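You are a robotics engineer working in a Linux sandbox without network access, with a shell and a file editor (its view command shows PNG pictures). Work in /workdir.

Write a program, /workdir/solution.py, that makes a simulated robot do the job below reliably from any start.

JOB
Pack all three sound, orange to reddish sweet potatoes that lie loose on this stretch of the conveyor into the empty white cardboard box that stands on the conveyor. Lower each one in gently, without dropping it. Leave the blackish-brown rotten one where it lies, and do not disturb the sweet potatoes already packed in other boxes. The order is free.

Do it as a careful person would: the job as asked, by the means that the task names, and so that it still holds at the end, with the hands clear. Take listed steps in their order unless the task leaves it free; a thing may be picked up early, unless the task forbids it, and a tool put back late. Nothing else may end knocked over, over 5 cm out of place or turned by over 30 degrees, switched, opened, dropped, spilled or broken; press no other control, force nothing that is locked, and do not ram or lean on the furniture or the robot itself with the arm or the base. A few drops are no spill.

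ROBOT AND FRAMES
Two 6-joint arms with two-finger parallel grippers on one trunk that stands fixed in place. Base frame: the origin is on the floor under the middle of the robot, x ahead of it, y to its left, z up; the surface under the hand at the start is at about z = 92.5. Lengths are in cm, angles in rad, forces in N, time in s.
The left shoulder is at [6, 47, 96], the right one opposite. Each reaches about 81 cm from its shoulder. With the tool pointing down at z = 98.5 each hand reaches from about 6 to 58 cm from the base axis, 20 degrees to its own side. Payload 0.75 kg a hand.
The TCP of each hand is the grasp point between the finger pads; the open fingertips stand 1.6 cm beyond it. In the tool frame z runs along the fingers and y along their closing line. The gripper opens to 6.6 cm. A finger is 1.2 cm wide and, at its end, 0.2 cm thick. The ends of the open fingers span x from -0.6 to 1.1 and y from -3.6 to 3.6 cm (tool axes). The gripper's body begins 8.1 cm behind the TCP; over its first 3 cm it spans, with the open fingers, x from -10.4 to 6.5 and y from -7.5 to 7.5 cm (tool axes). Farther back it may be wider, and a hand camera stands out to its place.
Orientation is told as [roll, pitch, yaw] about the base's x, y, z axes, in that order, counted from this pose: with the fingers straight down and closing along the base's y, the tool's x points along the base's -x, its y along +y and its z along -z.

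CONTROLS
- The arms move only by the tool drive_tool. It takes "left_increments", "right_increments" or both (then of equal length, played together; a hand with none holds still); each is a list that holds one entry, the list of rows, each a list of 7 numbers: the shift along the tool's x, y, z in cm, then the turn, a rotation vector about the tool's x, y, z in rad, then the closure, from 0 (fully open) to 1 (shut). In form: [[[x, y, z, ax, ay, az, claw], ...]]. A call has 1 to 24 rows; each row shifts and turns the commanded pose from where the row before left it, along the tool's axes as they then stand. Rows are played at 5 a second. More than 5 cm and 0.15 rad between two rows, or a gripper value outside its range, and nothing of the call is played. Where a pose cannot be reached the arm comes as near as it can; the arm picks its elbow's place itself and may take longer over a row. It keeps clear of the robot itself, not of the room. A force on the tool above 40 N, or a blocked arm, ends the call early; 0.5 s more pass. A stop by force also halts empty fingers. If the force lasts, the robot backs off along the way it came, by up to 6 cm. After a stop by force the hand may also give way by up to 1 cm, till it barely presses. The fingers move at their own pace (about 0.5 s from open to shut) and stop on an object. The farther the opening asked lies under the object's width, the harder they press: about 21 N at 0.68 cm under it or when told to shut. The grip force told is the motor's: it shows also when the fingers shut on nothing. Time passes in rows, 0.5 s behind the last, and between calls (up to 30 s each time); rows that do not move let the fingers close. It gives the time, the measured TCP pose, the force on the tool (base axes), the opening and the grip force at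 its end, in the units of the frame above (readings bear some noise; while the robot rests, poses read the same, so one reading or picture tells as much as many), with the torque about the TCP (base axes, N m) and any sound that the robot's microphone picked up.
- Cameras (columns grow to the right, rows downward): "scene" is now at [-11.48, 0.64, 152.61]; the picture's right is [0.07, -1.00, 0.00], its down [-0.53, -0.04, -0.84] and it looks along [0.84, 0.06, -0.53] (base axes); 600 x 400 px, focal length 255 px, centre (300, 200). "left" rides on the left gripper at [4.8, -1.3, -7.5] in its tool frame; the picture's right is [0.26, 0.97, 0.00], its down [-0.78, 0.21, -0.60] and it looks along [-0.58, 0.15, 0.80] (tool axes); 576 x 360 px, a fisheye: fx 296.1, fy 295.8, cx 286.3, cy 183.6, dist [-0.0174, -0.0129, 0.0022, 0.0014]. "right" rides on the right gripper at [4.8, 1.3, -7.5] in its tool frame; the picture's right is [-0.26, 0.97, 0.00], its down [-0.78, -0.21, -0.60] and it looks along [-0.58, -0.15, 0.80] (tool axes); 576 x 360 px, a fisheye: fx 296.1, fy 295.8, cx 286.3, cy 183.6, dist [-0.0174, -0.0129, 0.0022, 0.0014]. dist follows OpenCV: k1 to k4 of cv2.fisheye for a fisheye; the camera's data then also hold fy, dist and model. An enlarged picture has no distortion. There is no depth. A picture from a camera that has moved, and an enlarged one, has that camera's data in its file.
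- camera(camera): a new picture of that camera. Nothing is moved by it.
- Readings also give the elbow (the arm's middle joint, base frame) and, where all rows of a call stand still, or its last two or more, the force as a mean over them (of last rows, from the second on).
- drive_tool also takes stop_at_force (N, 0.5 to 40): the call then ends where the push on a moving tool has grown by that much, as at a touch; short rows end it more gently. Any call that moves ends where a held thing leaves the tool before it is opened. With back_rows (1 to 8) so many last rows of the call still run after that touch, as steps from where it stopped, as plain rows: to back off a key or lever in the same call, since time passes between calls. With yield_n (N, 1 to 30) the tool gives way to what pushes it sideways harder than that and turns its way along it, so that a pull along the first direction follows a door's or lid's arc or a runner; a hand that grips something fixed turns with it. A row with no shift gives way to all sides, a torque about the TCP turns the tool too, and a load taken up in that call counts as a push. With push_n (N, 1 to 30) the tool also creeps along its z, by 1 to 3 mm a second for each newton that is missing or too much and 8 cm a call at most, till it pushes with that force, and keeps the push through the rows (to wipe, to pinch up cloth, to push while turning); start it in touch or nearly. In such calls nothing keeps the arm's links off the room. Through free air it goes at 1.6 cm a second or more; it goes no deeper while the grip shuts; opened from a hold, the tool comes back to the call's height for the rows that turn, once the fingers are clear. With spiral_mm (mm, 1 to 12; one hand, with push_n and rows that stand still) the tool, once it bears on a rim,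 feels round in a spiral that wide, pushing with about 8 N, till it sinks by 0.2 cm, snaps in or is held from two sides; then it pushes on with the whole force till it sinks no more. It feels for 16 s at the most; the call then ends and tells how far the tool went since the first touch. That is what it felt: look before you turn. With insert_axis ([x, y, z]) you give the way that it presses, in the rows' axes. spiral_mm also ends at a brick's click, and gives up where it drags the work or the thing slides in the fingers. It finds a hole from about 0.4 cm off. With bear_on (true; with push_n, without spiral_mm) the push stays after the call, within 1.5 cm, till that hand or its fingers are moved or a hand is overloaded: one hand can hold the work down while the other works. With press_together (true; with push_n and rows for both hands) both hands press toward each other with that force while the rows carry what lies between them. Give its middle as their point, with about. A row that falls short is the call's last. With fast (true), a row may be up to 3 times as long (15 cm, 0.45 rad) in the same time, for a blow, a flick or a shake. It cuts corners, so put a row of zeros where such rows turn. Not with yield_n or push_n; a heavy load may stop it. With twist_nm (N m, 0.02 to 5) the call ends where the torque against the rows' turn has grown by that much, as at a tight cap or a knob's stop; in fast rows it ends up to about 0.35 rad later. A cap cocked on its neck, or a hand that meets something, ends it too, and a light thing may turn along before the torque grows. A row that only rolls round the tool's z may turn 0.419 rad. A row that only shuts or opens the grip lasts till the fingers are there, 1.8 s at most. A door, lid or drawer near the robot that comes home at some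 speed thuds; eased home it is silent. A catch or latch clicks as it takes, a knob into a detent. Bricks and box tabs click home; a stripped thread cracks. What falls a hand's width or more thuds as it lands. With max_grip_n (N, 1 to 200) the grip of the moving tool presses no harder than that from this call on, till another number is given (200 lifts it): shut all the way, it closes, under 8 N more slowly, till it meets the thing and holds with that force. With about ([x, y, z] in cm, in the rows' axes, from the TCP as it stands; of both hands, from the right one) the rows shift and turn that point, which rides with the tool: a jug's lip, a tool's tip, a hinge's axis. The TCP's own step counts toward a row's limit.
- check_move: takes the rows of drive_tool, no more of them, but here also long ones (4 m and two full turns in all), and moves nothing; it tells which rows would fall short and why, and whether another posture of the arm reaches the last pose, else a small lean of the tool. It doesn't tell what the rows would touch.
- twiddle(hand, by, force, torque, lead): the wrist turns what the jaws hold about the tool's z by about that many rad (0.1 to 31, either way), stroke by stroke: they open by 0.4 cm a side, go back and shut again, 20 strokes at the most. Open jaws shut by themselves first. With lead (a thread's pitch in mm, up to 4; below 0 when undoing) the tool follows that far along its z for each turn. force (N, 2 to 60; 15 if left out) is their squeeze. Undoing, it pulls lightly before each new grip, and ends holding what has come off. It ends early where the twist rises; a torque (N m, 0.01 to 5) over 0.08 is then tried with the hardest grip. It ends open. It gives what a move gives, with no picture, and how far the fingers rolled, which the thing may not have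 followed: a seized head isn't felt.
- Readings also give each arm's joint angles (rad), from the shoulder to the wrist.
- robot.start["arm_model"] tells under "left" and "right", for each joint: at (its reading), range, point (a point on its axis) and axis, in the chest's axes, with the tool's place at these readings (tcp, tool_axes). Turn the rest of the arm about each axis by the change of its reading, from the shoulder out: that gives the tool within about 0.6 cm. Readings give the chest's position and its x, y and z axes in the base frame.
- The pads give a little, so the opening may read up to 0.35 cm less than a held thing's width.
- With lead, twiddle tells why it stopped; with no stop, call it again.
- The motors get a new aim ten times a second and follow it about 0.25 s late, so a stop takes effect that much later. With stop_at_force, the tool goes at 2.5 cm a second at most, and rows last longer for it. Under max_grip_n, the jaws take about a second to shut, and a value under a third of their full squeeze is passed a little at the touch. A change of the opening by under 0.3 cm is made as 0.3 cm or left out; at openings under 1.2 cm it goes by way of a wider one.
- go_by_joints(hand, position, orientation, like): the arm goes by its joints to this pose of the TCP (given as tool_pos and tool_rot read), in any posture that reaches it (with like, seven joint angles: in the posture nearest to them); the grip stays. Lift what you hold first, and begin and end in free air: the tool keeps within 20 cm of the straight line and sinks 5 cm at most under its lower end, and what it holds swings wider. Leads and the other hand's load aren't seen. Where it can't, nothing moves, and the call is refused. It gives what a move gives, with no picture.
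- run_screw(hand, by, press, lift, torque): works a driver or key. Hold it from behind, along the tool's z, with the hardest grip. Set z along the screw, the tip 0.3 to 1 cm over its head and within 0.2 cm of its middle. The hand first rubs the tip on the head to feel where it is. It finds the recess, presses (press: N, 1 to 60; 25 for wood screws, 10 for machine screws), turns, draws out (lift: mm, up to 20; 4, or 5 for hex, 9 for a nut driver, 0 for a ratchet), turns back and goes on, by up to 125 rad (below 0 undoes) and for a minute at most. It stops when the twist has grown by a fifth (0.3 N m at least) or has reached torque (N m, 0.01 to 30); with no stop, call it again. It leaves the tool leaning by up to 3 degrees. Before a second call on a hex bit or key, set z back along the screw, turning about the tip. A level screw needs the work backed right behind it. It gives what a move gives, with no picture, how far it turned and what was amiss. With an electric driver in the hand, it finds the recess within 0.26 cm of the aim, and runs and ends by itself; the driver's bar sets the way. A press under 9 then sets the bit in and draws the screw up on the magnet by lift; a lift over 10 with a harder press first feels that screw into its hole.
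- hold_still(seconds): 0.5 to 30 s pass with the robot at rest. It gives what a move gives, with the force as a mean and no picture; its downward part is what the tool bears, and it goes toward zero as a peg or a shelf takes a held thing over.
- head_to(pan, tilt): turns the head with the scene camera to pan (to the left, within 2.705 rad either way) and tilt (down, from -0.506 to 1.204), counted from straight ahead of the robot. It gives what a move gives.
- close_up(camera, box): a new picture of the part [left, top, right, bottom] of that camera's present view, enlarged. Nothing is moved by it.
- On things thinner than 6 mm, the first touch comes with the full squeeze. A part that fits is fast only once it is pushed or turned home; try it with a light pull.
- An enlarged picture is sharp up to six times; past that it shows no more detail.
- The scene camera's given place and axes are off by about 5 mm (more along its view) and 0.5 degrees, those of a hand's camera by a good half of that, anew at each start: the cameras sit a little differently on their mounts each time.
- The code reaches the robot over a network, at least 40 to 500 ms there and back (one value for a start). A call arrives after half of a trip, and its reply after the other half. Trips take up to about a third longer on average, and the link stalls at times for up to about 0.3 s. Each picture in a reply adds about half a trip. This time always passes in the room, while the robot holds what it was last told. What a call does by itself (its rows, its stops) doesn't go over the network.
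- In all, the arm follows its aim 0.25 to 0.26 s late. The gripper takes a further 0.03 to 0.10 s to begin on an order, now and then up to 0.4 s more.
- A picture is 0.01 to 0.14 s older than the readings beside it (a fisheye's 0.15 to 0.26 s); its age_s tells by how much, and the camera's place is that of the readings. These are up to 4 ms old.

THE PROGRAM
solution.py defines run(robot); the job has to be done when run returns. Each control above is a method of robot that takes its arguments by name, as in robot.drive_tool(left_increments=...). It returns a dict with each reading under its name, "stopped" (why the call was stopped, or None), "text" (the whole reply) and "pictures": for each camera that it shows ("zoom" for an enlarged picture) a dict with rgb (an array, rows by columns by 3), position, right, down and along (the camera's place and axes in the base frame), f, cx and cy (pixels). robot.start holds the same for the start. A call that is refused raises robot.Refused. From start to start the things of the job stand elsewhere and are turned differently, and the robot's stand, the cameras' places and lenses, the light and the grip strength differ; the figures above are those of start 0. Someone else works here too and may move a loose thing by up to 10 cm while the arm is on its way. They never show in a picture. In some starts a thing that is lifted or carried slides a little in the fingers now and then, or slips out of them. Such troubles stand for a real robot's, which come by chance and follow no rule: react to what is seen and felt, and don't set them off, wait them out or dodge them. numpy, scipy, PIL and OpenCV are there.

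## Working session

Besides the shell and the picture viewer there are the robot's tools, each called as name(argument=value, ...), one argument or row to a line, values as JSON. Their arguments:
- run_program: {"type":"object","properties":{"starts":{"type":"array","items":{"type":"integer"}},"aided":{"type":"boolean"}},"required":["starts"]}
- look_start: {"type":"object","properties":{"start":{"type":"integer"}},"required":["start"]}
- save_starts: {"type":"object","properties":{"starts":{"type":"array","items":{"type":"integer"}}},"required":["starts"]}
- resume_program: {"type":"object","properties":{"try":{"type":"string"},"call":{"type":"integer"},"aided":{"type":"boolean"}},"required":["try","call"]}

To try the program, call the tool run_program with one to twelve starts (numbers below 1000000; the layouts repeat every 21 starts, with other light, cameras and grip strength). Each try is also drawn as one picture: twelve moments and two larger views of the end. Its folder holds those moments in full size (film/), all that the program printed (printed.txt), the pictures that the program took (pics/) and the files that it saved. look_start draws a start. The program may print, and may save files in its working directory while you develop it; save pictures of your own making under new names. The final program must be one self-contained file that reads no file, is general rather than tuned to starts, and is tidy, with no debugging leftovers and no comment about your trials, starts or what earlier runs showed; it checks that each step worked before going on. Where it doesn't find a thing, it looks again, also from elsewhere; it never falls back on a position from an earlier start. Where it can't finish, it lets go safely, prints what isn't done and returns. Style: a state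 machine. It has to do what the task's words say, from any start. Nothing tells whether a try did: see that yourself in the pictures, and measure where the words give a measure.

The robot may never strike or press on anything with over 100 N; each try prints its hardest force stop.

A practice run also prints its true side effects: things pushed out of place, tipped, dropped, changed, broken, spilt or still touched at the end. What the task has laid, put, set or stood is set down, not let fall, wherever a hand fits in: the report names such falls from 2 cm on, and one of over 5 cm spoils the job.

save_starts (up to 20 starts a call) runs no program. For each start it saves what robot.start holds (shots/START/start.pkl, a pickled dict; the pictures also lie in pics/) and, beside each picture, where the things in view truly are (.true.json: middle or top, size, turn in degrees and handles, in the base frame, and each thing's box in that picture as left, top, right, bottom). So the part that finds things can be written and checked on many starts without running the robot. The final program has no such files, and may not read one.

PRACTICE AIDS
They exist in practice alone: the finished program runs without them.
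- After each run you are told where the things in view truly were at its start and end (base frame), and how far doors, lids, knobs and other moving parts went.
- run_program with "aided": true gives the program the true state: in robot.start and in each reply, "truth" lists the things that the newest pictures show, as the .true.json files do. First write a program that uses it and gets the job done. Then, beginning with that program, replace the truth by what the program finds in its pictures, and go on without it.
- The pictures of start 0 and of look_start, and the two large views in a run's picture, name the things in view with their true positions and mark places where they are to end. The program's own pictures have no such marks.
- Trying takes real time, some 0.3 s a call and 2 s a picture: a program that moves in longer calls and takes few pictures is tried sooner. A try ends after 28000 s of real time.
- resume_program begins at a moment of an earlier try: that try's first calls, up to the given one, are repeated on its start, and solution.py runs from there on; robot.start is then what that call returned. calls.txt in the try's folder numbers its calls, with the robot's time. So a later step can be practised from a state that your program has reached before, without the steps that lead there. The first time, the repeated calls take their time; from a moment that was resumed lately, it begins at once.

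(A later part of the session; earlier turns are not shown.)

run_program(
  starts=[36,37,38,39,40,41,48,1234,5555,77777,90210,31415],
  aided=true,
)

```text
start 36: the program ran to its end; ended at 172 s after 104 calls; force stops 0; side effects: none; picture: runs/010_start36/film.png
truly, at the start (base frame, cm): sweet potato middle [42.8, -42.5, 94.1], turned -109.0 degrees; empty sweet potato box middle [43.2, -5.0, 100.3], turned 90.0 degrees; sweet potato middle [35.7, 35.3, 94.4], turned 56.0 degrees; sweet potato middle [47.8, 24.6, 94.4], turned 131.0 degrees; rotten sweet potato middle [83.6, 22.3, 94.1], turned 63.0 degrees
truly, at the end (base frame, cm): sweet potato middle [43.4, -15.4, 95.2], turned -135.0 degrees; empty sweet potato box middle [43.2, -5.0, 100.3], turned 90.0 degrees; sweet potato middle [41.7, 3.3, 95.4], turned -44.0 degrees; sweet potato middle [49.4, 1.4, 95.8], turned 137.0 degrees; rotten sweet potato middle [83.6, 22.3, 94.1], turned 63.0 degrees
All 3 sound sweet potatoes are in the box.

start 37: the program ran to its end; ended at 181 s after 106 calls; force stops 0; side effects: none; picture: runs/010_start37/film.png
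truly, at the start (base frame, cm): sweet potato middle [39.0, -34.2, 94.1], turned -161.0 degrees; empty sweet potato box middle [43.2, 0.0, 100.3], turned 90.0 degrees; sweet potato middle [34.4, 36.3, 94.4], turned 112.0 degrees; sweet potato middle [47.8, 29.6, 94.4], turned 131.0 degrees
truly, at the end (base frame, cm): sweet potato middle [42.2, -10.2, 95.2], turned -134.0 degrees; empty sweet potato box middle [43.2, 0.0, 100.3], turned 90.0 degrees; sweet potato middle [37.4, 2.6, 95.2], turned 178.0 degrees; sweet potato middle [44.7, 7.7, 95.6], turned -88.0 degrees; rotten sweet potato middle [74.8, 20.6, 94.1], turned -167.0 degrees
All 3 sound sweet potatoes are in the box.

start 38: the program ran to its end; ended at 161 s after 110 calls; force stops 0; side effects: none; picture: runs/010_start38/film.png
truly, at the start (base frame, cm): sweet potato middle [51.6, -34.6, 94.1], turned 82.0 degrees; empty sweet potato box middle [48.2, 5.0, 100.3], turned 90.0 degrees; sweet potato middle [38.2, 36.3, 94.4], turned -77.0 degrees; sweet potato middle [52.8, 34.6, 94.4], turned 131.0 degrees
truly, at the end (base frame, cm): sweet potato middle [46.1, -1.0, 95.1], turned 50.0 degrees; empty sweet potato box middle [48.1, 5.1, 100.3], turned 90.0 degrees; sweet potato middle [45.3, 14.5, 95.3], turned 131.0 degrees; sweet potato middle [54.3, 15.2, 95.8], turned 47.0 degrees; rotten sweet potato middle [71.3, 22.4, 94.1], turned -14.0 degrees
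All 3 sound sweet potatoes are in the box.

start 39: the program ran to its end; ended at 166 s after 106 calls; force stops 0; side effects: none; picture: runs/010_start39/film.png
truly, at the start (base frame, cm): sweet potato middle [49.4, -32.9, 94.1], turned -109.0 degrees; empty sweet potato box middle [48.2, 0.0, 100.3], turned 90.0 degrees; sweet potato middle [39.2, 29.5, 94.4], turned -80.0 degrees; sweet potato middle [52.8, 29.6, 94.4], turned 131.0 degrees; rotten sweet potato middle [84.1, 38.3, 94.1], turned 131.0 degrees
truly, at the end (base frame, cm): sweet potato middle [46.5, -9.1, 95.1], turned -134.0 degrees; empty sweet potato box middle [48.1, 0.1, 100.3], turned 90.0 degrees; sweet potato middle [45.4, 9.8, 95.3], turned 134.0 degrees; sweet potato middle [54.4, 5.8, 95.8], turned -41.0 degrees; rotten sweet potato middle [84.1, 38.3, 94.1], turned 131.0 degrees
All 3 sound sweet potatoes are in the box.

start 40: the program ran to its end; ended at 140 s after 101 calls; force stops 0; side effects: none; picture: runs/010_start40/film.png
truly, at the start (base frame, cm): sweet potato middle [46.3, -33.5, 94.1], turned 53.0 degrees; empty sweet potato box middle [48.2, 0.0, 100.3], turned 90.0 degrees; sweet potato middle [38.8, 26.5, 94.4], turned 76.0 degrees; sweet potato middle [52.8, 29.6, 94.4], turned 131.0 degrees; rotten sweet potato middle [78.8, 25.5, 94.1], turned -121.0 degrees
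truly, at the end (base frame, cm): sweet potato middle [46.9, -5.8, 95.1], turned 43.0 degrees; empty sweet potato box middle [48.2, 0.0, 100.3], turned 90.0 degrees; sweet potato middle [44.9, 10.0, 95.3], turned -41.0 degrees; sweet potato middle [55.4, 9.6, 95.9], turned 143.0 degrees; rotten sweet potato middle [78.8, 25.5, 94.1], turned -121.0 degrees
All 3 sound sweet potatoes are in the box.

start 41: the program ran to its end; ended at 160 s after 104 calls; force stops 0; side effects: none; picture: runs/010_start41/film.png
truly, at the start (base frame, cm): sweet potato middle [47.0, -35.5, 94.1], turned 116.0 degrees; empty sweet potato box middle [48.2, -5.0, 100.3], turned 90.0 degrees; sweet potato middle [38.7, 25.8, 94.4], turned 4.0 degrees; sweet potato middle [52.8, 24.6, 94.4], turned 131.0 degrees; rotten sweet potato middle [87.2, 26.0, 94.1], turned 176.0 degrees
truly, at the end (base frame, cm): sweet potato middle [46.3, -14.3, 95.1], turned -137.0 degrees; empty sweet potato box middle [48.2, -5.0, 100.3], turned 90.0 degrees; sweet potato middle [48.3, 1.6, 95.5], turned -37.0 degrees; sweet potato middle [54.3, -4.6, 95.8], turned 151.0 degrees; rotten sweet potato middle [87.2, 26.0, 94.1], turned 176.0 degrees
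All 3 sound sweet potatoes are in the box.

start 48: the program ran to its end; ended at 164 s after 107 calls; force stops 0; side effects: none; picture: runs/010_start48/film.png
truly, at the start (base frame, cm): sweet potato middle [45.2, -34.4, 94.1], turned -117.0 degrees; empty sweet potato box middle [48.2, -5.0, 100.3], turned 90.0 degrees; sweet potato middle [47.1, 37.0, 94.4], turned 110.0 degrees; sweet potato middle [52.8, 24.6, 94.4], turned 131.0 degrees; rotten sweet potato middle [81.0, 25.3, 94.1], turned -82.0 degrees
truly, at the end (base frame, cm): sweet potato middle [46.7, -11.2, 95.1], turned -136.0 degrees; empty sweet potato box middle [48.2, -5.0, 100.3], turned 90.0 degrees; sweet potato middle [44.5, 3.8, 95.3], turned 132.0 degrees; sweet potato middle [52.6, -0.7, 95.7], turned 168.0 degrees; rotten sweet potato middle [81.0, 25.3, 94.1], turned -82.0 degrees
All 3 sound sweet potatoes are in the box.

start 1234: the program ran to its end; ended at 146 s after 103 calls; force stops 0; side effects: none; picture: runs/010_start1234/film.png
truly, at the start (base frame, cm): sweet potato middle [39.0, -34.2, 94.1], turned -161.0 degrees; empty sweet potato box middle [43.2, 0.0, 100.3], turned 90.0 degrees; sweet potato middle [34.4, 36.3, 94.4], turned 112.0 degrees; sweet potato middle [47.8, 29.6, 94.4], turned 131.0 degrees
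truly, at the end (base frame, cm): sweet potato middle [43.4, -9.0, 95.2], turned -134.0 degrees; empty sweet potato box middle [43.2, 0.0, 100.3], turned 90.0 degrees; sweet potato middle [38.5, 3.7, 95.2], turned 178.0 degrees; sweet potato middle [45.0, 8.6, 95.6], turned -90.0 degrees; rotten sweet potato middle [74.8, 20.6, 94.1], turned -167.0 degrees
All 3 sound sweet potatoes are in the box.

start 5555: the program ran to its end; ended at 173 s after 104 calls; force stops 0; side effects: none; picture: runs/010_start5555/film.png
truly, at the start (base frame, cm): sweet potato middle [47.7, -35.1, 94.1], turned -9.0 degrees; empty sweet potato box middle [53.2, 0.0, 100.3], turned 90.0 degrees; sweet potato middle [48.0, 38.0, 94.4], turned 117.0 degrees; sweet potato middle [57.8, 29.6, 94.4], turned 131.0 degrees; rotten sweet potato middle [92.7, 22.1, 94.1], turned 16.0 degrees
truly, at the end (base frame, cm): sweet potato middle [51.4, -6.4, 95.1], turned 46.0 degrees; empty sweet potato box middle [53.1, 0.1, 100.3], turned 90.0 degrees; sweet potato middle [49.9, 8.1, 95.3], turned 138.0 degrees; sweet potato middle [57.7, 3.7, 95.8], turned 145.0 degrees; rotten sweet potato middle [92.7, 22.1, 94.1], turned 16.0 degrees
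All 3 sound sweet potatoes are in the box.

start 77777: the program ran to its end; ended at 172 s after 104 calls; force stops 0; side effects: none; picture: runs/010_start77777/film.png
truly, at the start (base frame, cm): sweet potato middle [47.6, -34.8, 94.1], turned 102.0 degrees; empty sweet potato box middle [48.2, 0.0, 100.3], turned 90.0 degrees; sweet potato middle [39.1, 41.2, 94.4], turned 13.0 degrees; sweet potato middle [52.8, 29.6, 94.4], turned 131.0 degrees
truly, at the end (base frame, cm): sweet potato middle [47.1, -8.4, 95.2], turned 44.0 degrees; empty sweet potato box middle [48.2, 0.0, 100.3], turned 90.0 degrees; sweet potato middle [54.5, 4.3, 95.8], turned -50.0 degrees; sweet potato middle [46.8, 6.5, 95.5], turned -42.0 degrees; rotten sweet potato middle [79.1, 17.6, 94.1], turned 158.0 degrees
All 3 sound sweet potatoes are in the box.

start 90210: the program ran to its end; ended at 134 s after 104 calls; force stops 0; side effects: none; picture: runs/010_start90210/film.png
truly, at the start (base frame, cm): sweet potato middle [42.8, -42.5, 94.1], turned -109.0 degrees; empty sweet potato box middle [43.2, -5.0, 100.3], turned 90.0 degrees; sweet potato middle [35.7, 35.3, 94.4], turned 56.0 degrees; sweet potato middle [47.8, 24.6, 94.4], turned 131.0 degrees; rotten sweet potato middle [83.6, 22.3, 94.1], turned 63.0 degrees
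truly, at the end (base frame, cm): sweet potato middle [41.2, -15.1, 95.1], turned -135.0 degrees; empty sweet potato box middle [43.2, -5.0, 100.3], turned 90.0 degrees; sweet potato middle [38.4, 3.5, 95.2], turned -45.0 degrees; sweet potato middle [45.8, 1.9, 95.6], turned -84.0 degrees; rotten sweet potato middle [83.6, 22.3, 94.1], turned 63.0 degrees
All 3 sound sweet potatoes are in the box.

start 31415: the program ran to its end; ended at 143 s after 103 calls; force stops 0; side effects: none; picture: runs/010_start31415/film.png
truly, at the start (base frame, cm): sweet potato middle [47.0, -35.5, 94.1], turned 116.0 degrees; empty sweet potato box middle [48.2, -5.0, 100.3], turned 90.0 degrees; sweet potato middle [38.7, 25.8, 94.4], turned 4.0 degrees; sweet potato middle [52.8, 24.6, 94.4], turned 131.0 degrees; rotten sweet potato middle [87.2, 26.0, 94.1], turned 176.0 degrees
truly, at the end (base frame, cm): sweet potato middle [45.3, -14.3, 95.1], turned -137.0 degrees; empty sweet potato box middle [48.2, -5.0, 100.3], turned 90.0 degrees; sweet potato middle [52.4, -2.9, 95.7], turned -61.0 degrees; sweet potato middle [46.0, 1.9, 95.4], turned -43.0 degrees; rotten sweet potato middle [87.2, 26.0, 94.1], turned 176.0 degrees
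All 3 sound sweet potatoes are in the box.
```

```bash
cd /workdir/dev; python summ.py '010_*'
```

```text
010_start36 I A d1.2c0.2 w3.5 push0.2 dz-0.1 z95.3t6 | I A d1.5c0.2 w4.1 push0.1 dz0.1 z95.4t2 | I A d1.4c0.4 w4.0 push0.1 dz-0.5 z95.8t6 |
010_start37 I A d1.3c0.0 w3.5 push0.1 dz0.0 z95.2t2 | I A d1.3c0.1 w4.2 push0.1 dz0.0 z95.3t4 | I A d0.9c1.2 w4.0 push0.2 dz-0.6 z95.7t14 |
010_start38 I A d1.3c0.2 w3.5 push0.2 dz-0.1 z95.4t5 | I I A d1.4c0.5 w3.9 push0.1 dz-0.1 z96.0t8 | I A d1.0c1.5 w4.2 push0.1 dz-0.7 z95.6t8 |
010_start39 I A d1.2c0.6 w3.4 push0.1 dz-0.5 z95.3t5 | I A d1.1c0.5 w4.3 push0.1 dz-0.7 z95.5t8 | I A d1.6c0.3 w4.2 push0.1 dz-0.4 z95.9t6 |
010_start40 I A d1.3c0.1 w3.5 push0.1 dz-0.0 z95.3t8 | I A d1.2c0.8 w4.4 push0.2 dz-0.3 z95.9t4 | I A d1.0c1.4 w4.3 push0.4 dz-0.1 z95.5t8 |
010_start41 I I A d1.3c0.1 w3.5 push0.1 dz-0.1 z95.1t2 | I A d1.6c0.1 w4.0 dz0.3 z96.1t18 | I A d1.3c0.4 w4.2 push0.1 dz-0.6 z95.9t29 |
010_start48 I A d1.5c0.1 w4.2 push0.1 dz0.0 z95.4t4 | I A d1.1c0.7 w3.6 push0.1 dz-0.2 z95.2t2 | I A d1.3c1.0 w4.1 push0.6 dz-0.5 z95.8t25 |
010_start1234 I A d1.3c0.0 w3.5 dz-0.1 z95.2t2 | I A d1.3c0.1 w4.3 push0.2 dz-0.3 z95.3t4 | I A d1.4c0.3 w4.3 push0.2 dz-0.5 z95.6t4 |
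010_start5555 I A d1.3c0.1 w3.5 push0.1 dz-0.1 z95.3t7 | I A d1.5c0.1 w4.1 push0.2 dz0.1 z95.4t4 | I A d1.3c0.4 w4.1 push0.1 dz-0.2 z95.8t20 |
010_start31415 I A d1.3c0.2 w3.5 push0.2 dz-0.0 z95.1t2 | I A d1.6c0.1 w4.1 dz0.2 z96.6t30 | I A d1.5c0.4 w4.2 push0.3 dz-0.4 z95.5t6 |
010_start77777 I A d1.3c0.2 w3.5 dz-0.0 z95.2t2 | I A d1.6c0.1 w4.1 dz0.1 z96.5t25 | I A d1.5c0.4 w4.0 push0.1 dz0.0 z95.5t8 |
010_start90210 I A d1.2c0.2 w3.5 push0.1 dz-0.1 z95.9t7 | I A d1.5c0.2 w4.1 push0.1 dz0.1 z95.2t2 | I A d1.5c0.4 w4.1 push0.1 dz-0.2 z95.8t10 |
```

View /workdir/runs/010_start41/film.png

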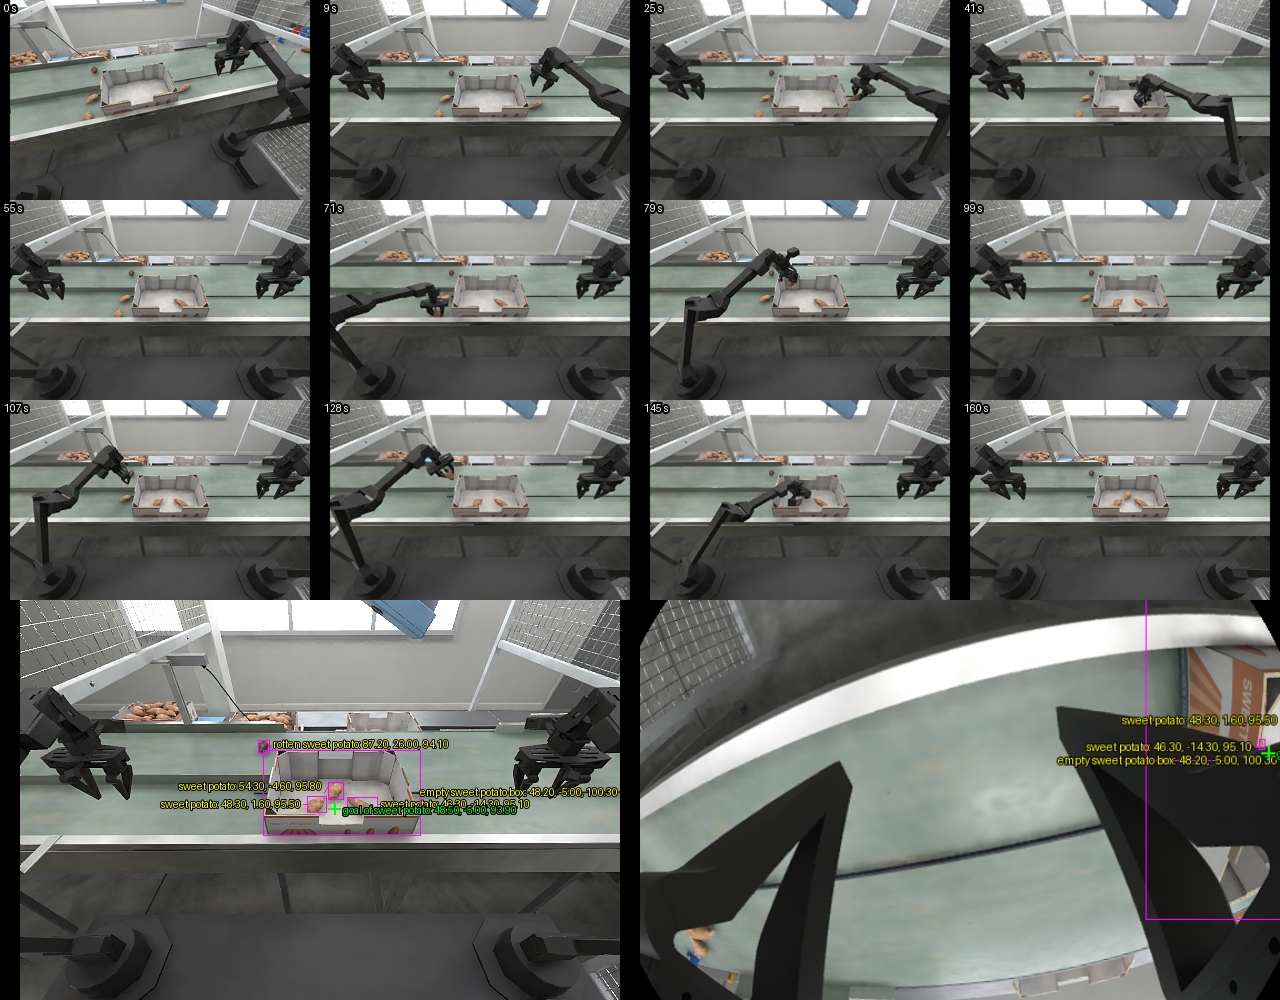

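run_program(
  starts=[100,101,102,103,104,105,106,107,108,109,110,111],
  aided=false,
)

```text
start 100: the program ran to its end; ended at 134 s after 97 calls; force stops 0; side effects: none; picture: runs/011_start100/film.png
truly, at the start (base frame, cm): sweet potato middle [39.0, -34.2, 94.1], turned -161.0 degrees; empty sweet potato box middle [43.2, 0.0, 100.3], turned 90.0 degrees; sweet potato middle [34.4, 36.3, 94.4], turned 112.0 degrees; sweet potato middle [47.8, 29.6, 94.4], turned 131.0 degrees
truly, at the end (base frame, cm): sweet potato middle [41.8, -8.2, 95.1], turned -134.0 degrees; empty sweet potato box middle [43.2, 0.0, 100.3], turned 90.0 degrees; sweet potato middle [37.1, 5.0, 95.2], turned 133.0 degrees; sweet potato middle [42.2, 9.8, 95.5], turned 122.0 degrees; rotten sweet potato middle [74.8, 20.6, 94.1], turned -167.0 degrees
All 3 sound sweet potatoes are in the box.

start 101: the program ran to its end; ended at 151 s after 101 calls; force stops 0; side effects: none; picture: runs/011_start101/film.png
truly, at the start (base frame, cm): sweet potato middle [51.6, -34.6, 94.1], turned 82.0 degrees; empty sweet potato box middle [48.2, 5.0, 100.3], turned 90.0 degrees; sweet potato middle [38.2, 36.3, 94.4], turned -77.0 degrees; sweet potato middle [52.8, 34.6, 94.4], turned 131.0 degrees
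truly, at the end (base frame, cm): sweet potato middle [47.6, -0.2, 95.2], turned 2.0 degrees; empty sweet potato box middle [48.2, 4.7, 100.3], turned 90.0 degrees; sweet potato middle [45.9, 14.5, 95.4], turned 133.0 degrees; sweet potato middle [55.0, 12.3, 95.8], turned 135.0 degrees; rotten sweet potato middle [71.3, 22.4, 94.1], turned -14.0 degrees
All 3 sound sweet potatoes are in the box.

start 102: the program ran to its end; ended at 150 s after 95 calls; force stops 0; side effects: none; picture: runs/011_start102/film.png
truly, at the start (base frame, cm): sweet potato middle [49.4, -32.9, 94.1], turned -109.0 degrees; empty sweet potato box middle [48.2, 0.0, 100.3], turned 90.0 degrees; sweet potato middle [39.2, 29.5, 94.4], turned -80.0 degrees; sweet potato middle [52.8, 29.6, 94.4], turned 131.0 degrees; rotten sweet potato middle [84.1, 38.3, 94.1], turned 131.0 degrees
truly, at the end (base frame, cm): sweet potato middle [44.8, -10.0, 95.0], turned -134.0 degrees; empty sweet potato box middle [48.2, 0.0, 100.3], turned 90.0 degrees; sweet potato middle [49.9, 7.3, 95.5], turned 134.0 degrees; sweet potato middle [43.7, 8.6, 95.3], turned -42.0 degrees; rotten sweet potato middle [84.1, 38.3, 94.1], turned 131.0 degrees
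All 3 sound sweet potatoes are in the box.

start 103: the program ran to its end; ended at 133 s after 92 calls; force stops 0; side effects: none; picture: runs/011_start103/film.png
truly, at the start (base frame, cm): sweet potato middle [46.3, -33.5, 94.1], turned 53.0 degrees; empty sweet potato box middle [48.2, 0.0, 100.3], turned 90.0 degrees; sweet potato middle [38.8, 26.5, 94.4], turned 76.0 degrees; sweet potato middle [52.8, 29.6, 94.4], turned 131.0 degrees; rotten sweet potato middle [78.8, 25.5, 94.1], turned -121.0 degrees
truly, at the end (base frame, cm): sweet potato middle [47.4, -8.7, 95.2], turned 42.0 degrees; empty sweet potato box middle [48.2, 0.0, 100.3], turned 90.0 degrees; sweet potato middle [48.1, 5.8, 95.5], turned -35.0 degrees; sweet potato middle [56.5, 5.2, 95.9], turned 146.0 degrees; rotten sweet potato middle [78.8, 25.5, 94.1], turned -121.0 degrees
All 3 sound sweet potatoes are in the box.

start 104: the program ran to its end; ended at 144 s after 96 calls; force stops 0; side effects: none; picture: runs/011_start104/film.png
truly, at the start (base frame, cm): sweet potato middle [47.0, -35.5, 94.1], turned 116.0 degrees; empty sweet potato box middle [48.2, -5.0, 100.3], turned 90.0 degrees; sweet potato middle [38.7, 25.8, 94.4], turned 4.0 degrees; sweet potato middle [52.8, 24.6, 94.4], turned 131.0 degrees; rotten sweet potato middle [87.2, 26.0, 94.1], turned 176.0 degrees
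truly, at the end (base frame, cm): sweet potato middle [44.7, -13.5, 95.0], turned -137.0 degrees; empty sweet potato box middle [48.2, -5.0, 100.3], turned 90.0 degrees; sweet potato middle [44.8, 2.9, 95.3], turned -47.0 degrees; sweet potato middle [53.4, -0.8, 95.8], turned 157.0 degrees; rotten sweet potato middle [87.2, 26.0, 94.1], turned 176.0 degrees
All 3 sound sweet potatoes are in the box.

start 105: the program ran to its end; ended at 229 s after 125 calls; force stops 0; side effects: none; picture: runs/011_start105/film.png
truly, at the start (base frame, cm): sweet potato middle [42.1, -30.3, 94.1], turned 120.0 degrees; empty sweet potato box middle [48.2, 0.0, 100.3], turned 90.0 degrees; sweet potato middle [40.5, 39.4, 94.4], turned -62.0 degrees; sweet potato middle [52.8, 29.6, 94.4], turned 131.0 degrees; rotten sweet potato middle [83.2, 39.4, 94.1], turned -88.0 degrees
truly, at the end (base frame, cm): sweet potato middle [45.3, -9.6, 95.1], turned -133.0 degrees; empty sweet potato box middle [48.2, 0.0, 100.3], turned 90.0 degrees; sweet potato middle [45.8, 8.4, 95.4], turned -47.0 degrees; sweet potato middle [53.0, 5.9, 95.7], turned 128.0 degrees; rotten sweet potato middle [83.2, 39.4, 94.1], turned -88.0 degrees
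DESCEND: the fingers did not get down beside the potato
DESCEND: the fingers did not get down beside the potato
All 3 sound sweet potatoes are in the box.

start 106: the program ran to its end; ended at 155 s after 93 calls; force stops 0; side effects: none; picture: runs/011_start106/film.png
truly, at the start (base frame, cm): sweet potato middle [54.2, -34.5, 94.1], turned 92.0 degrees; empty sweet potato box middle [48.2, 0.0, 100.3], turned 90.0 degrees; sweet potato middle [50.0, 38.4, 94.4], turned 1.0 degrees; sweet potato middle [52.8, 29.6, 94.4], turned 131.0 degrees
truly, at the end (base frame, cm): sweet potato middle [46.1, -7.8, 95.1], turned 41.0 degrees; empty sweet potato box middle [48.2, 0.0, 100.3], turned 90.0 degrees; sweet potato middle [46.0, 8.3, 95.4], turned -47.0 degrees; sweet potato middle [54.3, 4.9, 95.8], turned -47.0 degrees; rotten sweet potato middle [69.6, 18.9, 94.1], turned -11.0 degrees
All 3 sound sweet potatoes are in the box.

start 107: the program ran to its end; ended at 145 s after 97 calls; force stops 0; side effects: none; picture: runs/011_start107/film.png
truly, at the start (base frame, cm): sweet potato middle [46.0, -31.0, 94.1], turned -4.0 degrees; empty sweet potato box middle [48.2, 0.0, 100.3], turned 90.0 degrees; sweet potato middle [36.2, 35.4, 94.4], turned 68.0 degrees; sweet potato middle [52.8, 29.6, 94.4], turned 131.0 degrees; rotten sweet potato middle [76.8, 28.1, 94.1], turned 161.0 degrees
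truly, at the end (base frame, cm): sweet potato middle [46.2, -8.5, 95.1], turned 46.0 degrees; empty sweet potato box middle [48.2, 0.0, 100.3], turned 90.0 degrees; sweet potato middle [55.0, 6.5, 95.8], turned 144.0 degrees; sweet potato middle [46.4, 8.3, 95.4], turned -45.0 degrees; rotten sweet potato middle [76.8, 28.1, 94.1], turned 161.0 degrees
All 3 sound sweet potatoes are in the box.

start 108: the program ran to its end; ended at 138 s after 99 calls; force stops 0; side effects: none; picture: runs/011_start108/film.png
truly, at the start (base frame, cm): sweet potato middle [41.4, -36.4, 94.1], turned 172.0 degrees; empty sweet potato box middle [48.2, 0.0, 100.3], turned 90.0 degrees; sweet potato middle [40.1, 42.0, 94.4], turned 137.0 degrees; sweet potato middle [52.8, 29.6, 94.4], turned 131.0 degrees; rotten sweet potato middle [67.0, 28.4, 94.1], turned -54.0 degrees
truly, at the end (base frame, cm): sweet potato middle [44.9, -10.5, 95.1], turned -133.0 degrees; empty sweet potato box middle [48.2, 0.0, 100.3], turned 90.0 degrees; sweet potato middle [43.3, 9.6, 95.2], turned 136.0 degrees; sweet potato middle [52.0, 7.1, 95.7], turned -38.0 degrees; rotten sweet potato middle [67.0, 28.4, 94.1], turned -54.0 degrees
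All 3 sound sweet potatoes are in the box.

start 109: the program ran to its end; ended at 162 s after 95 calls; force stops 0; side effects: none; picture: runs/011_start109/film.png
truly, at the start (base frame, cm): sweet potato middle [43.4, -38.4, 94.1], turned 24.0 degrees; empty sweet potato box middle [48.2, 0.0, 100.3], turned 90.0 degrees; sweet potato middle [46.6, 42.5, 94.4], turned -42.0 degrees; sweet potato middle [52.8, 29.6, 94.4], turned 131.0 degrees; rotten sweet potato middle [87.5, 25.3, 94.1], turned 107.0 degrees
truly, at the end (base frame, cm): sweet potato middle [46.7, -8.3, 95.1], turned 44.0 degrees; empty sweet potato box middle [48.3, 0.2, 100.3], turned 90.0 degrees; sweet potato middle [46.0, 7.5, 95.4], turned -49.0 degrees; sweet potato middle [54.6, 4.8, 95.8], turned 164.0 degrees; rotten sweet potato middle [87.5, 25.3, 94.1], turned 107.0 degrees
All 3 sound sweet potatoes are in the box.

start 110: the program ran to its end; ended at 159 s after 101 calls; force stops 0; side effects: none; picture: runs/011_start110/film.png
truly, at the start (base frame, cm): sweet potato middle [40.8, -48.7, 94.1], turned -70.0 degrees; empty sweet potato box middle [48.2, -5.0, 100.3], turned 90.0 degrees; sweet potato middle [40.0, 20.8, 94.4], turned -139.0 degrees; sweet potato middle [52.8, 24.6, 94.4], turned 131.0 degrees; rotten sweet potato middle [70.6, 34.1, 94.1], turned -21.0 degrees
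truly, at the end (base frame, cm): sweet potato middle [46.1, -13.4, 95.1], turned 46.0 degrees; empty sweet potato box middle [48.2, -5.0, 100.3], turned 90.0 degrees; sweet potato middle [53.4, -2.2, 95.7], turned -24.0 degrees; sweet potato middle [44.2, 2.3, 95.3], turned 126.0 degrees; rotten sweet potato middle [70.6, 34.1, 94.1], turned -21.0 degrees
All 3 sound sweet potatoes are in the box.

start 111: the program ran to its end; ended at 138 s after 96 calls; force stops 0; side effects: none; picture: runs/011_start111/film.png
truly, at the start (base frame, cm): sweet potato middle [45.2, -34.4, 94.1], turned -117.0 degrees; empty sweet potato box middle [48.2, -5.0, 100.3], turned 90.0 degrees; sweet potato middle [47.1, 37.0, 94.4], turned 110.0 degrees; sweet potato middle [52.8, 24.6, 94.4], turned 131.0 degrees; rotten sweet potato middle [81.0, 25.3, 94.1], turned -82.0 degrees
truly, at the end (base frame, cm): sweet potato middle [49.4, -13.3, 95.3], turned -138.0 degrees; empty sweet potato box middle [48.2, -5.0, 100.3], turned 90.0 degrees; sweet potato middle [46.9, 2.6, 95.4], turned 132.0 degrees; sweet potato middle [49.3, -5.3, 95.6], turned 104.0 degrees; rotten sweet potato middle [81.0, 25.3, 94.1], turned -82.0 degrees
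All 3 sound sweet potatoes are in the box.
```

```bash
cd /workdir/dev; python summ.py '011_*'; grep -n TROUBLE ../runs/011_start105/trace.txt; awk '/^CHOOSE/{n++} n>=2 && n<=5' ../runs/011_start105/trace.txt | cut -c1-215 | grep -v "^  #.*camera" | head -130
```

```text
011_start100 I A I A I A
011_start101 I I A I A I A
011_start102 I A I A I A
011_start103 I A I A I A
011_start104 I A I A I A
011_start105 I A I A I A TROUBLE descend the fingers did not get down beside the potato RECOVER I A TROUBLE descend the fingers did not get down beside the potato RECOVER I A
011_start106 I A I A I A
011_start107 I A I A I I A
011_start108 I A I A I A
011_start109 I A I A I A
011_start110 I A I A I A
011_start111 I A I A I A
134:  TROUBLE descend the fingers did not get down beside the potato
163:  TROUBLE descend the fingers did not get down beside the potato
CHOOSE
INSPECT
  #35 t66.9 l 11r p[37.59, 42.2, 110.24] e[-0.27  0.1  -0.06] q[-8.7  4.6 78.1  0.  97.3 51.3] dq[-0.  -0.4  0.6  0.2 -0.  -0.3] F[-12.8, 2.7, -8.6] w6.59 g0.1 
  plan [40.27 40.37 94.45] z[ 0.  0. -1.] y[0.86 0.51 0.  ] o6.6 d1.6 s0.0 c0.1
  sight State.APPROACH [40.14 40.58 94.45] y120 7.5x4.4 s0.18 tilt [0. 0. 0.] rail 33.3 True
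APPROACH
  #38 t71.0 l 5r p[39.51, 41.9, 103.05] e[0.13 0.01 0.6 ] q[-8.7  7.6 89.9  0.  82.6 50.9] dq[-0.1 -0.3 -0.9  0.2  0.6  0.2] F[2.4, 1.0, 7.6] w6.59 g0.0 
  sight True [40.05 40.08 94.34] y120 7.5x4.4 s0.14 tilt [-1.48  0.5   0.  ] rail 33.2 True
  plan [40.18 39.86 94.44] z[ 0.  0. -1.] y[0.87 0.5  0.  ] o6.6 d1.5 s0.0 c0.1
DESCEND
  #40 t73.8 l 3r p[39.36, 41.11, 100.83] e[0.03 0.03 0.49] q[-10.8   8.6  92.8   1.3  78.9  48.6] dq[ 0.1 -0.5 -0.4 -0.1  0.3  0.3] F[3.1, 1.0, 7.4] w6.59 g0.1 
  #41 t75.3 l 3r p[39.78, 40.64, 98.66] e[0.1  0.   0.52] q[-11.7  10.4  95.    1.7  75.   47.8] dq[ 0.1 -0.4 -0.5 -0.2  0.4  0.1] F[3.0, 0.2, 7.7] w6.59 g0.0 
  sight True [40.2  39.92 94.35] y120 7.5x4.4 s0.09 tilt [-1.97  0.05  0.  ] rail 33.4 True
  #43 t77.7 l 2r p[40.0, 40.21, 97.24] e[ 0.08 -0.02  0.52] q[-12.5  12.   95.9   2.2  73.   46.9] dq[ 0.1 -0.6 -0.3 -0.2  0.1 -0.2] F[2.4, -0.2, 7.6] w6.59 g0.0 
  #44 t79.1 l 2r p[40.25, 40.04, 95.93] e[0.16 0.03 0.51] q[-12.8  13.3  96.9   2.2  70.9  46.8] dq[ 0.2 -0.6 -0.3 -0.2  0.  -0.2] F[2.6, -0.6, 7.1] w6.59 g0.2 
  #45 t80.4 l 2r p[40.39, 39.85, 94.99] e[0.29 0.07 0.47] q[-13.1  14.1  97.8   2.2  69.4  46.5] dq[ 0.1 -0.3 -0.5  0.2  0.1 -0.1] F[2.7, 0.4, 6.7] w6.59 g0.1 
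  #46 t81.7 l 1r p[40.29, 39.72, 94.47] e[0.25 0.08 0.5 ] q[-13.2  14.4  98.5   1.9  68.3  46.2] dq[ 0.1 -0.3 -0.6  0.3  0.4  0.1] F[2.9, -0.9, 6.6] w6.59 g0.1 
GRASP
  #47 t84.4 l 7r p[40.27, 39.73, 94.28] e[0.23 0.09 0.31] q[-13.2  14.4  98.5   1.9  68.3  46.2] dq[ 0.1 -0.1 -0.5  0.3  0.2 -0. ] F[-2.9, 1.3, 4.0] w4.12 g27.0 
LIFT
  #48 t87.0 l 8r p[40.01, 39.49, 100.73] e[-0.14  0.13 -1.23] q[-13.6  10.7  87.2   1.7  83.3  46.3] dq[ 0.   1.4  0.7  0.2 -0.  -0.2] F[0.3, 1.8, -11.0] w4.12 g26.7 
CARRY
  #49 t91.2 l 12r p[43.65, 10.77, 114.0] e[ 0.08  0.2  -0.24] q[-44.1  36.9  28.3  -0.   95.1   0.9] dq[-0.   0.4 -0.4  0.6  0.8  0.4] F[-20.9, 20.1, -19.9] w4.12 g26.5 
  place [45.79  8.42 95.51] z[ 0. -0. -1.] c0.1
LOWER
  #51 t95.7 l 12r p[45.76, 8.42, 96.06] e[-0.03 -0.   -0.21] q[-44.1  55.8  28.3   0.   95.1   0.9] dq[-0.2  0.5 -0.6  0.5  0.5 -0.1] F[-20.9, 19.8, -7.4] w4.12 g26.9 
  #52 t96.9 l 1r p[45.8, 8.39, 96.01] e[ 0.01 -0.03  0.04] q[-44.1  55.7  29.1   0.   94.4   0.9] dq[-0.2  0.8 -1.6  0.5  1.3 -0.1] F[-3.4, 2.5, 2.4] w4.12 g27.0 
  #53 t98.1 l 1r p[45.84, 8.38, 95.42] e[ 0.05 -0.04 -0.25] q[-44.1  55.6  29.8   0.   93.8   0.9] dq[-0.2  0.8 -1.1  0.5  0.7 -0. ] F[9.3, -8.5, 6.3] w4.12 g26.0 
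  #54 t99.2 l 1r p[45.84, 8.38, 95.31] e[ 0.05 -0.04 -0.06] q[-44.1  55.5  30.5   0.   93.1   0.9] dq[-0.2  0.9 -1.5  0.5  1.1 -0. ] F[20.8, -20.1, 15.6] w4.12 g26.4 
  #55 t100.4 l 1r p[45.85, 8.37, 95.31] e[ 0.06 -0.05  0.24] q[-44.1  55.5  31.2   0.   92.5   0.9] dq[-0.2  0.6 -1.5  0.5  1.1 -0.1] F[19.6, -19.1, 17.7] w4.12 g26.6 
  #56 t101.6 l 1r p[45.73, 8.46, 95.32] e[-0.06  0.04 -0.35] q[-44.1  55.6  29.8   0.   93.8   0.9] dq[-0.2  0.4 -0.2  0.4  0.3 -0. ] F[-18.7, 16.2, -5.8] w4.12 g26.5 
RELEASE
  #57 t104.2 l 5r p[45.69, 8.53, 95.38] e[-0.1   0.11 -0.29] q[-44.1  55.6  29.8   0.   93.8   0.9] dq[-0.2  0.5 -0.5  0.5  0.8 -0.1] F[-19.1, 17.3, -8.1] w5.61 g0.1 
  #58 t107.3 l 10r p[44.03, 10.23, 112.23] e[ 0.46 -0.34 -2.01] q[-44.1  36.9  28.3  -0.   95.1   0.9] dq[-0.1  2.   0.3  0.6  0.   0.1] F[14.5, -13.2, 6.9] w5.61 g0.0 
COUNT
  #59 t109.5 l 3r p[43.99, 10.23, 112.39] e[ 0.42 -0.34 -1.85] q[-44.1  36.9  28.3  -0.   95.1   0.9] dq[-0.2  1.9  0.1  0.6  0.1 -0.1] F[9.1, -8.9, 2.1] w6.59 g0.1 
  #60 t112.4 l 9r p[41.72, 17.45, 118.58] e[ 0.65 -0.59 -1.38] q[-38.8  27.7  30.1  -1.9 105.1  50.5] dq[-0.3  2.4 -1.   0.6  0.5 -0.4] F[8.4, -7.9, 3.3] w6.59 g0.1 
  packed 
    [46.18 -8.52 95.41] y46 13.4x3.8 s0.03 
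    [45.55  8.64 95.41] y135 7.7x4.4 s0.03
RETIRE
  #62 t117.2 l 15r p[30.64, 47.21, 115.4] e[ 0.63  0.17 -0.38] q[  0.1  -8.1  79.6   0.  108.9   0.2] dq[ 0.7  1.1 -0.2 -0.3 -0.6  1.2] F[13.0, -0.7, 10.7] w6.59 g0.0 
SURVEY
  box [48.7 -0.4  0. ] {'left': 32.7, 'right': 32.5} 
    [52.59 28.64 94.3 ] y139 7.8x4.6 s0.34* 
    [81.42 38.52 94.3 ] y91 7.7x2.2 s-0.39
CHOOSE
INSPECT
  #65 t123.8 l 10r p[48.78, 33.57, 109.5] e[-0.27  0.29 -0.11] q[-14.4  27.1  51.1  -7.5  96.5  25.5] dq[ 0.2 -0.6  1.   0.1 -0.1 -0.2] F[-19.0, 5.6, -10.3] w6.59 g0.0 
  plan [53.18 29.52 95.69] z[ 0.03 -0.15 -0.99] y[ 0.76  0.64 -0.07] o5.8 d1.4 s1.0 c0.8
  sight State.APPROACH [53.27 29.7  94.45] y130 8.0x4.3 s0.39 tilt [0. 0. 0.] rail 32.7 False
APPROACH
  #68 t127.7 l 4r p[51.81, 32.25, 104.02] e[0.03 0.18 0.67] q[-14.7  33.   54.2  -8.1  88.6  34.6] dq[ 0.1 -0.5 -0.5  0.2  0.3 -0.2] F[4.2, -1.7, 6.7] w6.59 g0.0 
  sight True [53.2  29.25 94.34] y130 8.0x4.4 s0.48 tilt [-0.88  0.44  0.  ] rail 32.7 False
  plan [53.27 29.19 95.46] z[ 0.11 -0.09 -0.99] y[0.63 0.78 0.  ] o6.6 d1.5 s1.0 c0.9
DESCEND
  #70 t130.2 l 3r p[51.61, 30.58, 100.0] e[ 0.18  0.11 -1.02] q[-19.1  31.4  61.   -2.1  80.6  20.3] dq[ 0.2  1.3 -0.1 -0.  -0.   0.4] F[20.3, -6.5, 4.4] w6.59 g0.0 
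  #71 t131.5 l 1r p[52.1, 30.11, 99.85] e[ 0.18  0.09 -0.67] q[-19.6  31.4  62.1  -1.7  77.6  19.5] dq[ 0.2  1.2 -0.8  0.   0.7  0.2] F[16.1, -4.4, 6.3] w6.59 g0.0 
  sight True [53.4  28.99 94.32] y130 8.1x4.4 s0.48 tilt [-1.71  0.11  0.  ] rail 32.7 False
  #73 t133.8 l 3r p[52.64, 29.79, 99.4] e[0.12 0.32 0.58] q[-20.3  33.7  61.7  -1.   76.3  18.9] dq[ 0.5 -0.6 -0.2 -0.3  0.1  0.5] F[4.9, -0.2, 7.5] w6.59 g0.0 
  TROUBLE descend the fingers did not get down beside the potato
RECOVER
  #74 t136.2 l 7r p[51.7, 30.1, 105.28] e[ 0.22  0.11 -1.45] q[-20.1  31.6  49.9  -1.   90.2  18.9] dq[0.2 1.6 0.2 0.  0.2 0.2] F[-7.3, 3.4, -9.7] w6.59 g0.0 
  #75 t137.8 l 3r p[51.71, 30.08, 105.38] e[ 0.23  0.09 -1.35] q[-20.1  31.6  49.9  -1.   90.2  18.9] dq[0.2 1.6 0.  0.  0.2 0.2] F[-5.7, 2.4, -8.4] w6.59 g0.0 
RETIRE
  #76 t141.0 l 11r p[30.67, 47.03, 115.48] e[ 0.66 -0.01 -0.3 ] q[  0.1  -8.1  79.6   0.  108.9   0.2] dq[ 0.2  1.1 -0.4 -0.3 -0.6  0.7] F[12.8, -1.1, 10.7] w6.59 g0.0 
SURVEY
  box [48.7 -0.4  0. ] {'left': 32.7, 'right': 32.5} 
    [52.6  28.64 94.3 ] y139 7.8x4.6 s0.34* 
    [81.43 38.56 94.3 ] y91 7.7x2.2 s-0.39
CHOOSE
INSPECT
  #79 t147.2 l 10r p[48.87, 33.65, 109.78] e[-0.19  0.37  0.17] q[-14.4  27.1  51.1  -7.5  96.5  25.4] dq[ 0.2 -0.1 -0.3  0.4  0.9 -0.4] F[-19.5, 5.5, -11.1] w6.59 g0.0 
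  plan [53.17 29.54 95.69] z[ 0.03 -0.15 -0.99] y[ 0.76  0.64 -0.07] o5.8 d1.4 s1.0 c0.8
  sight State.APPROACH [53.26 29.72 94.45] y130 8.0x4.3 s0.40 tilt [0. 0. 0.] rail 32.7 False
APPROACH
  #82 t151.3 l 4r p[52.11, 32.22, 104.01] e[0.34 0.13 0.67] q[-14.7  33.   54.2  -8.1  88.6  34.8] dq[ 0.1  0.5 -2.1  0.3  1.2 -0.5] F[5.4, -0.6, 7.7] w6.59 g0.0 
  sight True [53.22 29.22 94.34] y129 8.0x4.4 s0.50 tilt [-0.93  0.4   0.  ] rail 32.7 False
  plan [53.29 29.16 95.46] z[ 0.11 -0.09 -0.99] y[0.63 0.77 0.  ] o6.6 d1.2 s0.7 c0.9
DESCEND
  #84 t154.0 l 3r p[51.63, 30.64, 99.67] e[ 0.47  0.14 -1.36] q[-19.2  30.6  62.2  -2.2  79.9  20.8] dq[ 0.4  2.4 -1.2 -0.2  0.7  0.5] F[22.8, -7.8, 5.1] w6.59 g0.1 
  #85 t155.2 l 1r p[52.02, 29.99, 99.53] e[ 0.36  0.02 -1.32] q[-19.9  30.4  63.   -1.5  77.1  19.7] dq[ 0.2  2.4 -1.3 -0.1  0.9  0.2] F[22.6, -7.7, 4.8] w6.59 g0.1 
  sight True [53.39 29.01 94.33] y130 8.2x4.3 s0.48 tilt [-1.84  0.02  0.  ] rail 32.7 False
  #87 t157.6 l 2r p[52.29, 29.75, 99.42] e[-0.03  0.19 -0.05] q[-20.3  32.6  62.2  -0.8  76.1  19.2] dq[ 0.2  0.1 -0.2 -0.   0.5  0.1] F[-4.8, 1.7, 1.1] w6.59 g0.1 
  TROUBLE descend the fingers did not get down beside the potato
RECOVER
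  #88 t160.0 l 7r p[51.44, 30.05, 105.38] e[ 0.25 -0.04 -2.  ] q[-20.2  30.5  50.4  -0.8  90.1  19.2] dq[ 0.   2.   0.6  0.1 -0.1  0. ] F[-2.5, -0.1, -9.8] w6.59 g0.0 
  #89 t161.6 l 3r p[51.45, 30.07, 105.63] e[ 0.26 -0.02 -1.75] q[-20.2  30.5  50.4  -0.8  90.1  19.2] dq[0.1 2.  0.  0.  0.3 0. ] F[-0.2, -0.1, -7.6] w6.59 g0.0 
RETIRE
  #90 t164.8 l 11r p[30.51, 46.97, 115.61] e[ 0.5  -0.07 -0.17] q[  0.1  -8.1  79.6   0.  108.9   0.2] dq[-0.   0.9 -0.5 -0.2 -0.2  0.2] F[13.5, -1.0, 11.1] w6.59 g0.0 
SURVEY
  box [48.7 -0.4  0. ] {'left': 32.7, 'right': 32.5} 
    [52.59 28.64 94.3 ] y139 7.8x4.6 s0.33* 
    [81.45 38.54 94.3 ] y92 7.6x2.1 s-0.39
CHOOSE
INSPECT
  #93 t171.4 l 10r p[48.98, 33.64, 109.62] e[-0.06  0.37  0.01] q[-14.4  27.1  51.2  -7.5  96.4  25.2] dq[ 0.3 -0.3  0.4  0.2  0.  -0.1] F[-20.5, 6.0, -13.1] w6.59 g0.1 
  plan [53.35 29.63 95.47] z[ 0.11 -0.09 -0.99] y[0.62 0.79 0.  ] o6.6 d1.3 s0.7 c0.8
  sight State.APPROACH [53.27 29.69 94.45] y130 8.0x4.3 s0.41 tilt [0. 0. 0.] rail 32.7 False
APPROACH
  #96 t175.7 l 5r p[51.13, 31.51, 103.65] e[0.02 0.11 0.5 ] q[-17.9  29.6  59.7  -2.8  83.2  20.5] dq[ 0.1 -0.3 -0.5  0.1  0.5  0.2] F[4.4, 0.1, 8.1] w6.59 g0.0 
  sight True [53.31 29.1  94.33] y130 8.2x4.4 s0.46 tilt [-1.41  0.28  0.  ] rail 32.7 False
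  plan [53.21 28.83 95.45] z[ 0.11 -0.09 -0.99] y[0.62 0.78 0.  ] o6.1 d1.5 s1.0 c1.3
DESCEND
  #98 t178.3 l 3r p[51.48, 30.53, 101.74] e[0.11 0.38 0.55] q[-19.9  31.5  60.6  -1.3  80.9  18.6] dq[ 0.5 -0.6 -0.1 -0.1  0.   0.5] F[5.2, -0.4, 7.5] w6.59 g0.2 
  #99 t180.0 l 3r p[51.95, 29.64, 99.42] e[0.02 0.26 0.49] q[-20.6  33.7  61.4  -1.   78.2  18.1] dq[ 0.4 -0.7  0.2 -0.3 -0.1  0.4] F[3.8, -1.3, 7.1] w6.59 g0.1 
  sight True [53.4  28.99 94.32] y130 8.2x4.4 s0.48 tilt [-1.79  0.06  0.  ] rail 32.7 False
  #101 t182.6 l 3r p[51.92, 29.65, 99.26] e[-0.01  0.27  0.33] q[-20.6  33.7  61.4  -1.   78.2  18.1] dq[ 0.2 -0.6  0.3  0.3 -0.1 -0. ] F[-1.9, 1.8, 3.2] w6.09 g0.0 
  #102 t184.0 l 2r p[52.36, 29.4, 97.67] e[-0.17  0.33 -0.13] q[-20.6  35.4  60.8  -1.1  77.1  18.1] dq[ 0.2 -0.3  0.7  0.4 -0.  -0.1] F[-19.4, 6.3, -4.4] w6.09 g0.0 
  #103 t185.4 l 2r p[52.94, 29.07, 96.9] e[-0.11  0.35 -0.12] q[-20.8  36.4  60.9  -1.1  75.3  18. ] dq[ 0.3  0.   0.2 -0.   0.4  0.4] F[-17.7, 8.1, -3.4] w6.09 g0.1 
  #104 t186.8 l 2r p[53.43, 28.67, 96.58] e[0.19 0.17 0.43] q[-21.1  37.   61.6  -0.8  73.7  17.5] dq[ 0.2 -0.1 -0.6  0.1  0.4  0.4] F[4.4, -1.0, 7.1] w6.09 g0.1 
  #105 t188.2 l 2r p[53.32, 28.69, 95.52] e[0.21 0.14 0.5 ] q[-21.   37.8  62.5  -0.9  73.   17.4] dq[ 0.1 -0.3 -0.5  0.4  0.2  0.4] F[4.5, -2.0, 7.0] w6.09 g0.0 
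GRASP
  #106 t190.1 l 4r p[53.27, 28.62, 95.35] e[0.16 0.07 0.33] q[-21.   37.8  62.5  -0.9  73.   17.4] dq[ 0.1 -0.1 -0.4  0.2  0.2  0. ] F[5.3, -1.4, 5.8] w4.72 g0.1 
  #107 t191.5 l 2r p[53.3, 28.64, 94.57] e[0.05 0.08 0.44] q[-21.   38.4  63.2  -0.9  71.7  17.5] dq[-0.  -0.5 -0.   0.3 -0.  -0.1] F[4.7, -1.5, 6.5] w4.72 g0.0 
  #108 t194.5 l 7r p[53.31, 28.62, 94.46] e[0.06 0.06 0.33] q[-21.   38.4  63.2  -0.9  71.7  17.5] dq[ 0.1 -0.4  0.   0.1 -0.1  0.1] F[-1.2, 1.1, 6.9] w4.18 g26.2 
LIFT
  #109 t197.1 l 8r p[52.39, 28.98, 99.84] e[-0.02 -0.03 -2.23] q[-20.8  34.8  53.7  -0.9  84.8  17.5] dq[-0.1  2.   1.   0.1 -0.4  0.2] F[-1.3, 0.5, -10.3] w4.18 g26.1 
CARRY
  #110 t200.6 l 11r p[51.01, 7.49, 114.53] e[-0.05  0.11 -0.34] q[-41.3  38.   32.6   0.   69.2   3.7] dq[-0.1  0.4 -0.4  0.5  1.   0.2] F[-20.7, 18.7, -15.1] w4.18 g26.7 
  place [53.23  5.46 96.11] z[ 0.29 -0.26 -0.92] c1.0
LOWER
  #112 t205.3 l 12r p[53.25, 5.45, 96.92] e[ 0.02 -0.02  0.05] q[-41.3  54.6  32.6   0.   69.2   3.7] dq[-0.1  0.  -0.1  0.4 -0.   0.2] F[-7.2, 5.3, 1.1] w4.18 g26.3 
  #113 t206.5 l 1r p[53.24, 5.46, 96.7] e[ 0.01 -0.01  0.13] q[-41.3  54.6  33.2   0.   68.6   3.7] dq[-0.1  0.2 -0.6  0.4  0.5  0.2] F[6.6, -5.7, 6.5] w4.18 g26.6 
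  #114 t207.6 l 1r p[53.22, 5.48, 96.18] e[-0.01  0.01 -0.09] q[-41.3  54.5  33.9   0.   68.    3.7] dq[-0.1  0.2 -0.2  0.4  0.2  0.1] F[7.5, -7.4, 5.8] w4.18 g26.7 
  #115 t208.8 l 1r p[53.29, 5.46, 96.1] e[ 0.06 -0.01  0.13] q[-41.3  54.5  34.5   0.   67.4   3.7] dq[-0.1  0.2 -0.6  0.4  0.5  0.2] F[17.5, -16.9, 15.9] w4.18 g25.8 
  #116 t210.1 l 1r p[53.34, 5.41, 96.1] e[ 0.11 -0.06  0.43] q[-41.3  54.5  35.1   0.   66.8   3.7] dq[-0.1  0.2 -1.   0.4  0.6  0.2] F[17.7, -16.7, 16.6] w4.18 g26.7 
  #117 t211.3 l 1r p[53.34, 5.42, 96.14] e[ 0.11 -0.05 -0.13] q[-41.3  54.5  33.9   0.   68.    3.7] dq[-0.1 -0.   0.4  0.4 -0.7  0.2] F[-4.9, 3.1, 0.8] w4.18 g26.3 
RELEASE
  #118 t213.9 l 5r p[53.34, 5.44, 96.2] e[ 0.11 -0.03 -0.07] q[-41.3  54.5  33.9   0.   68.    3.7] dq[-0.1 -0.1  0.4  0.4 -0.7  0.3] F[5.2, -4.8, 2.9] w5.59 g0.0 
```

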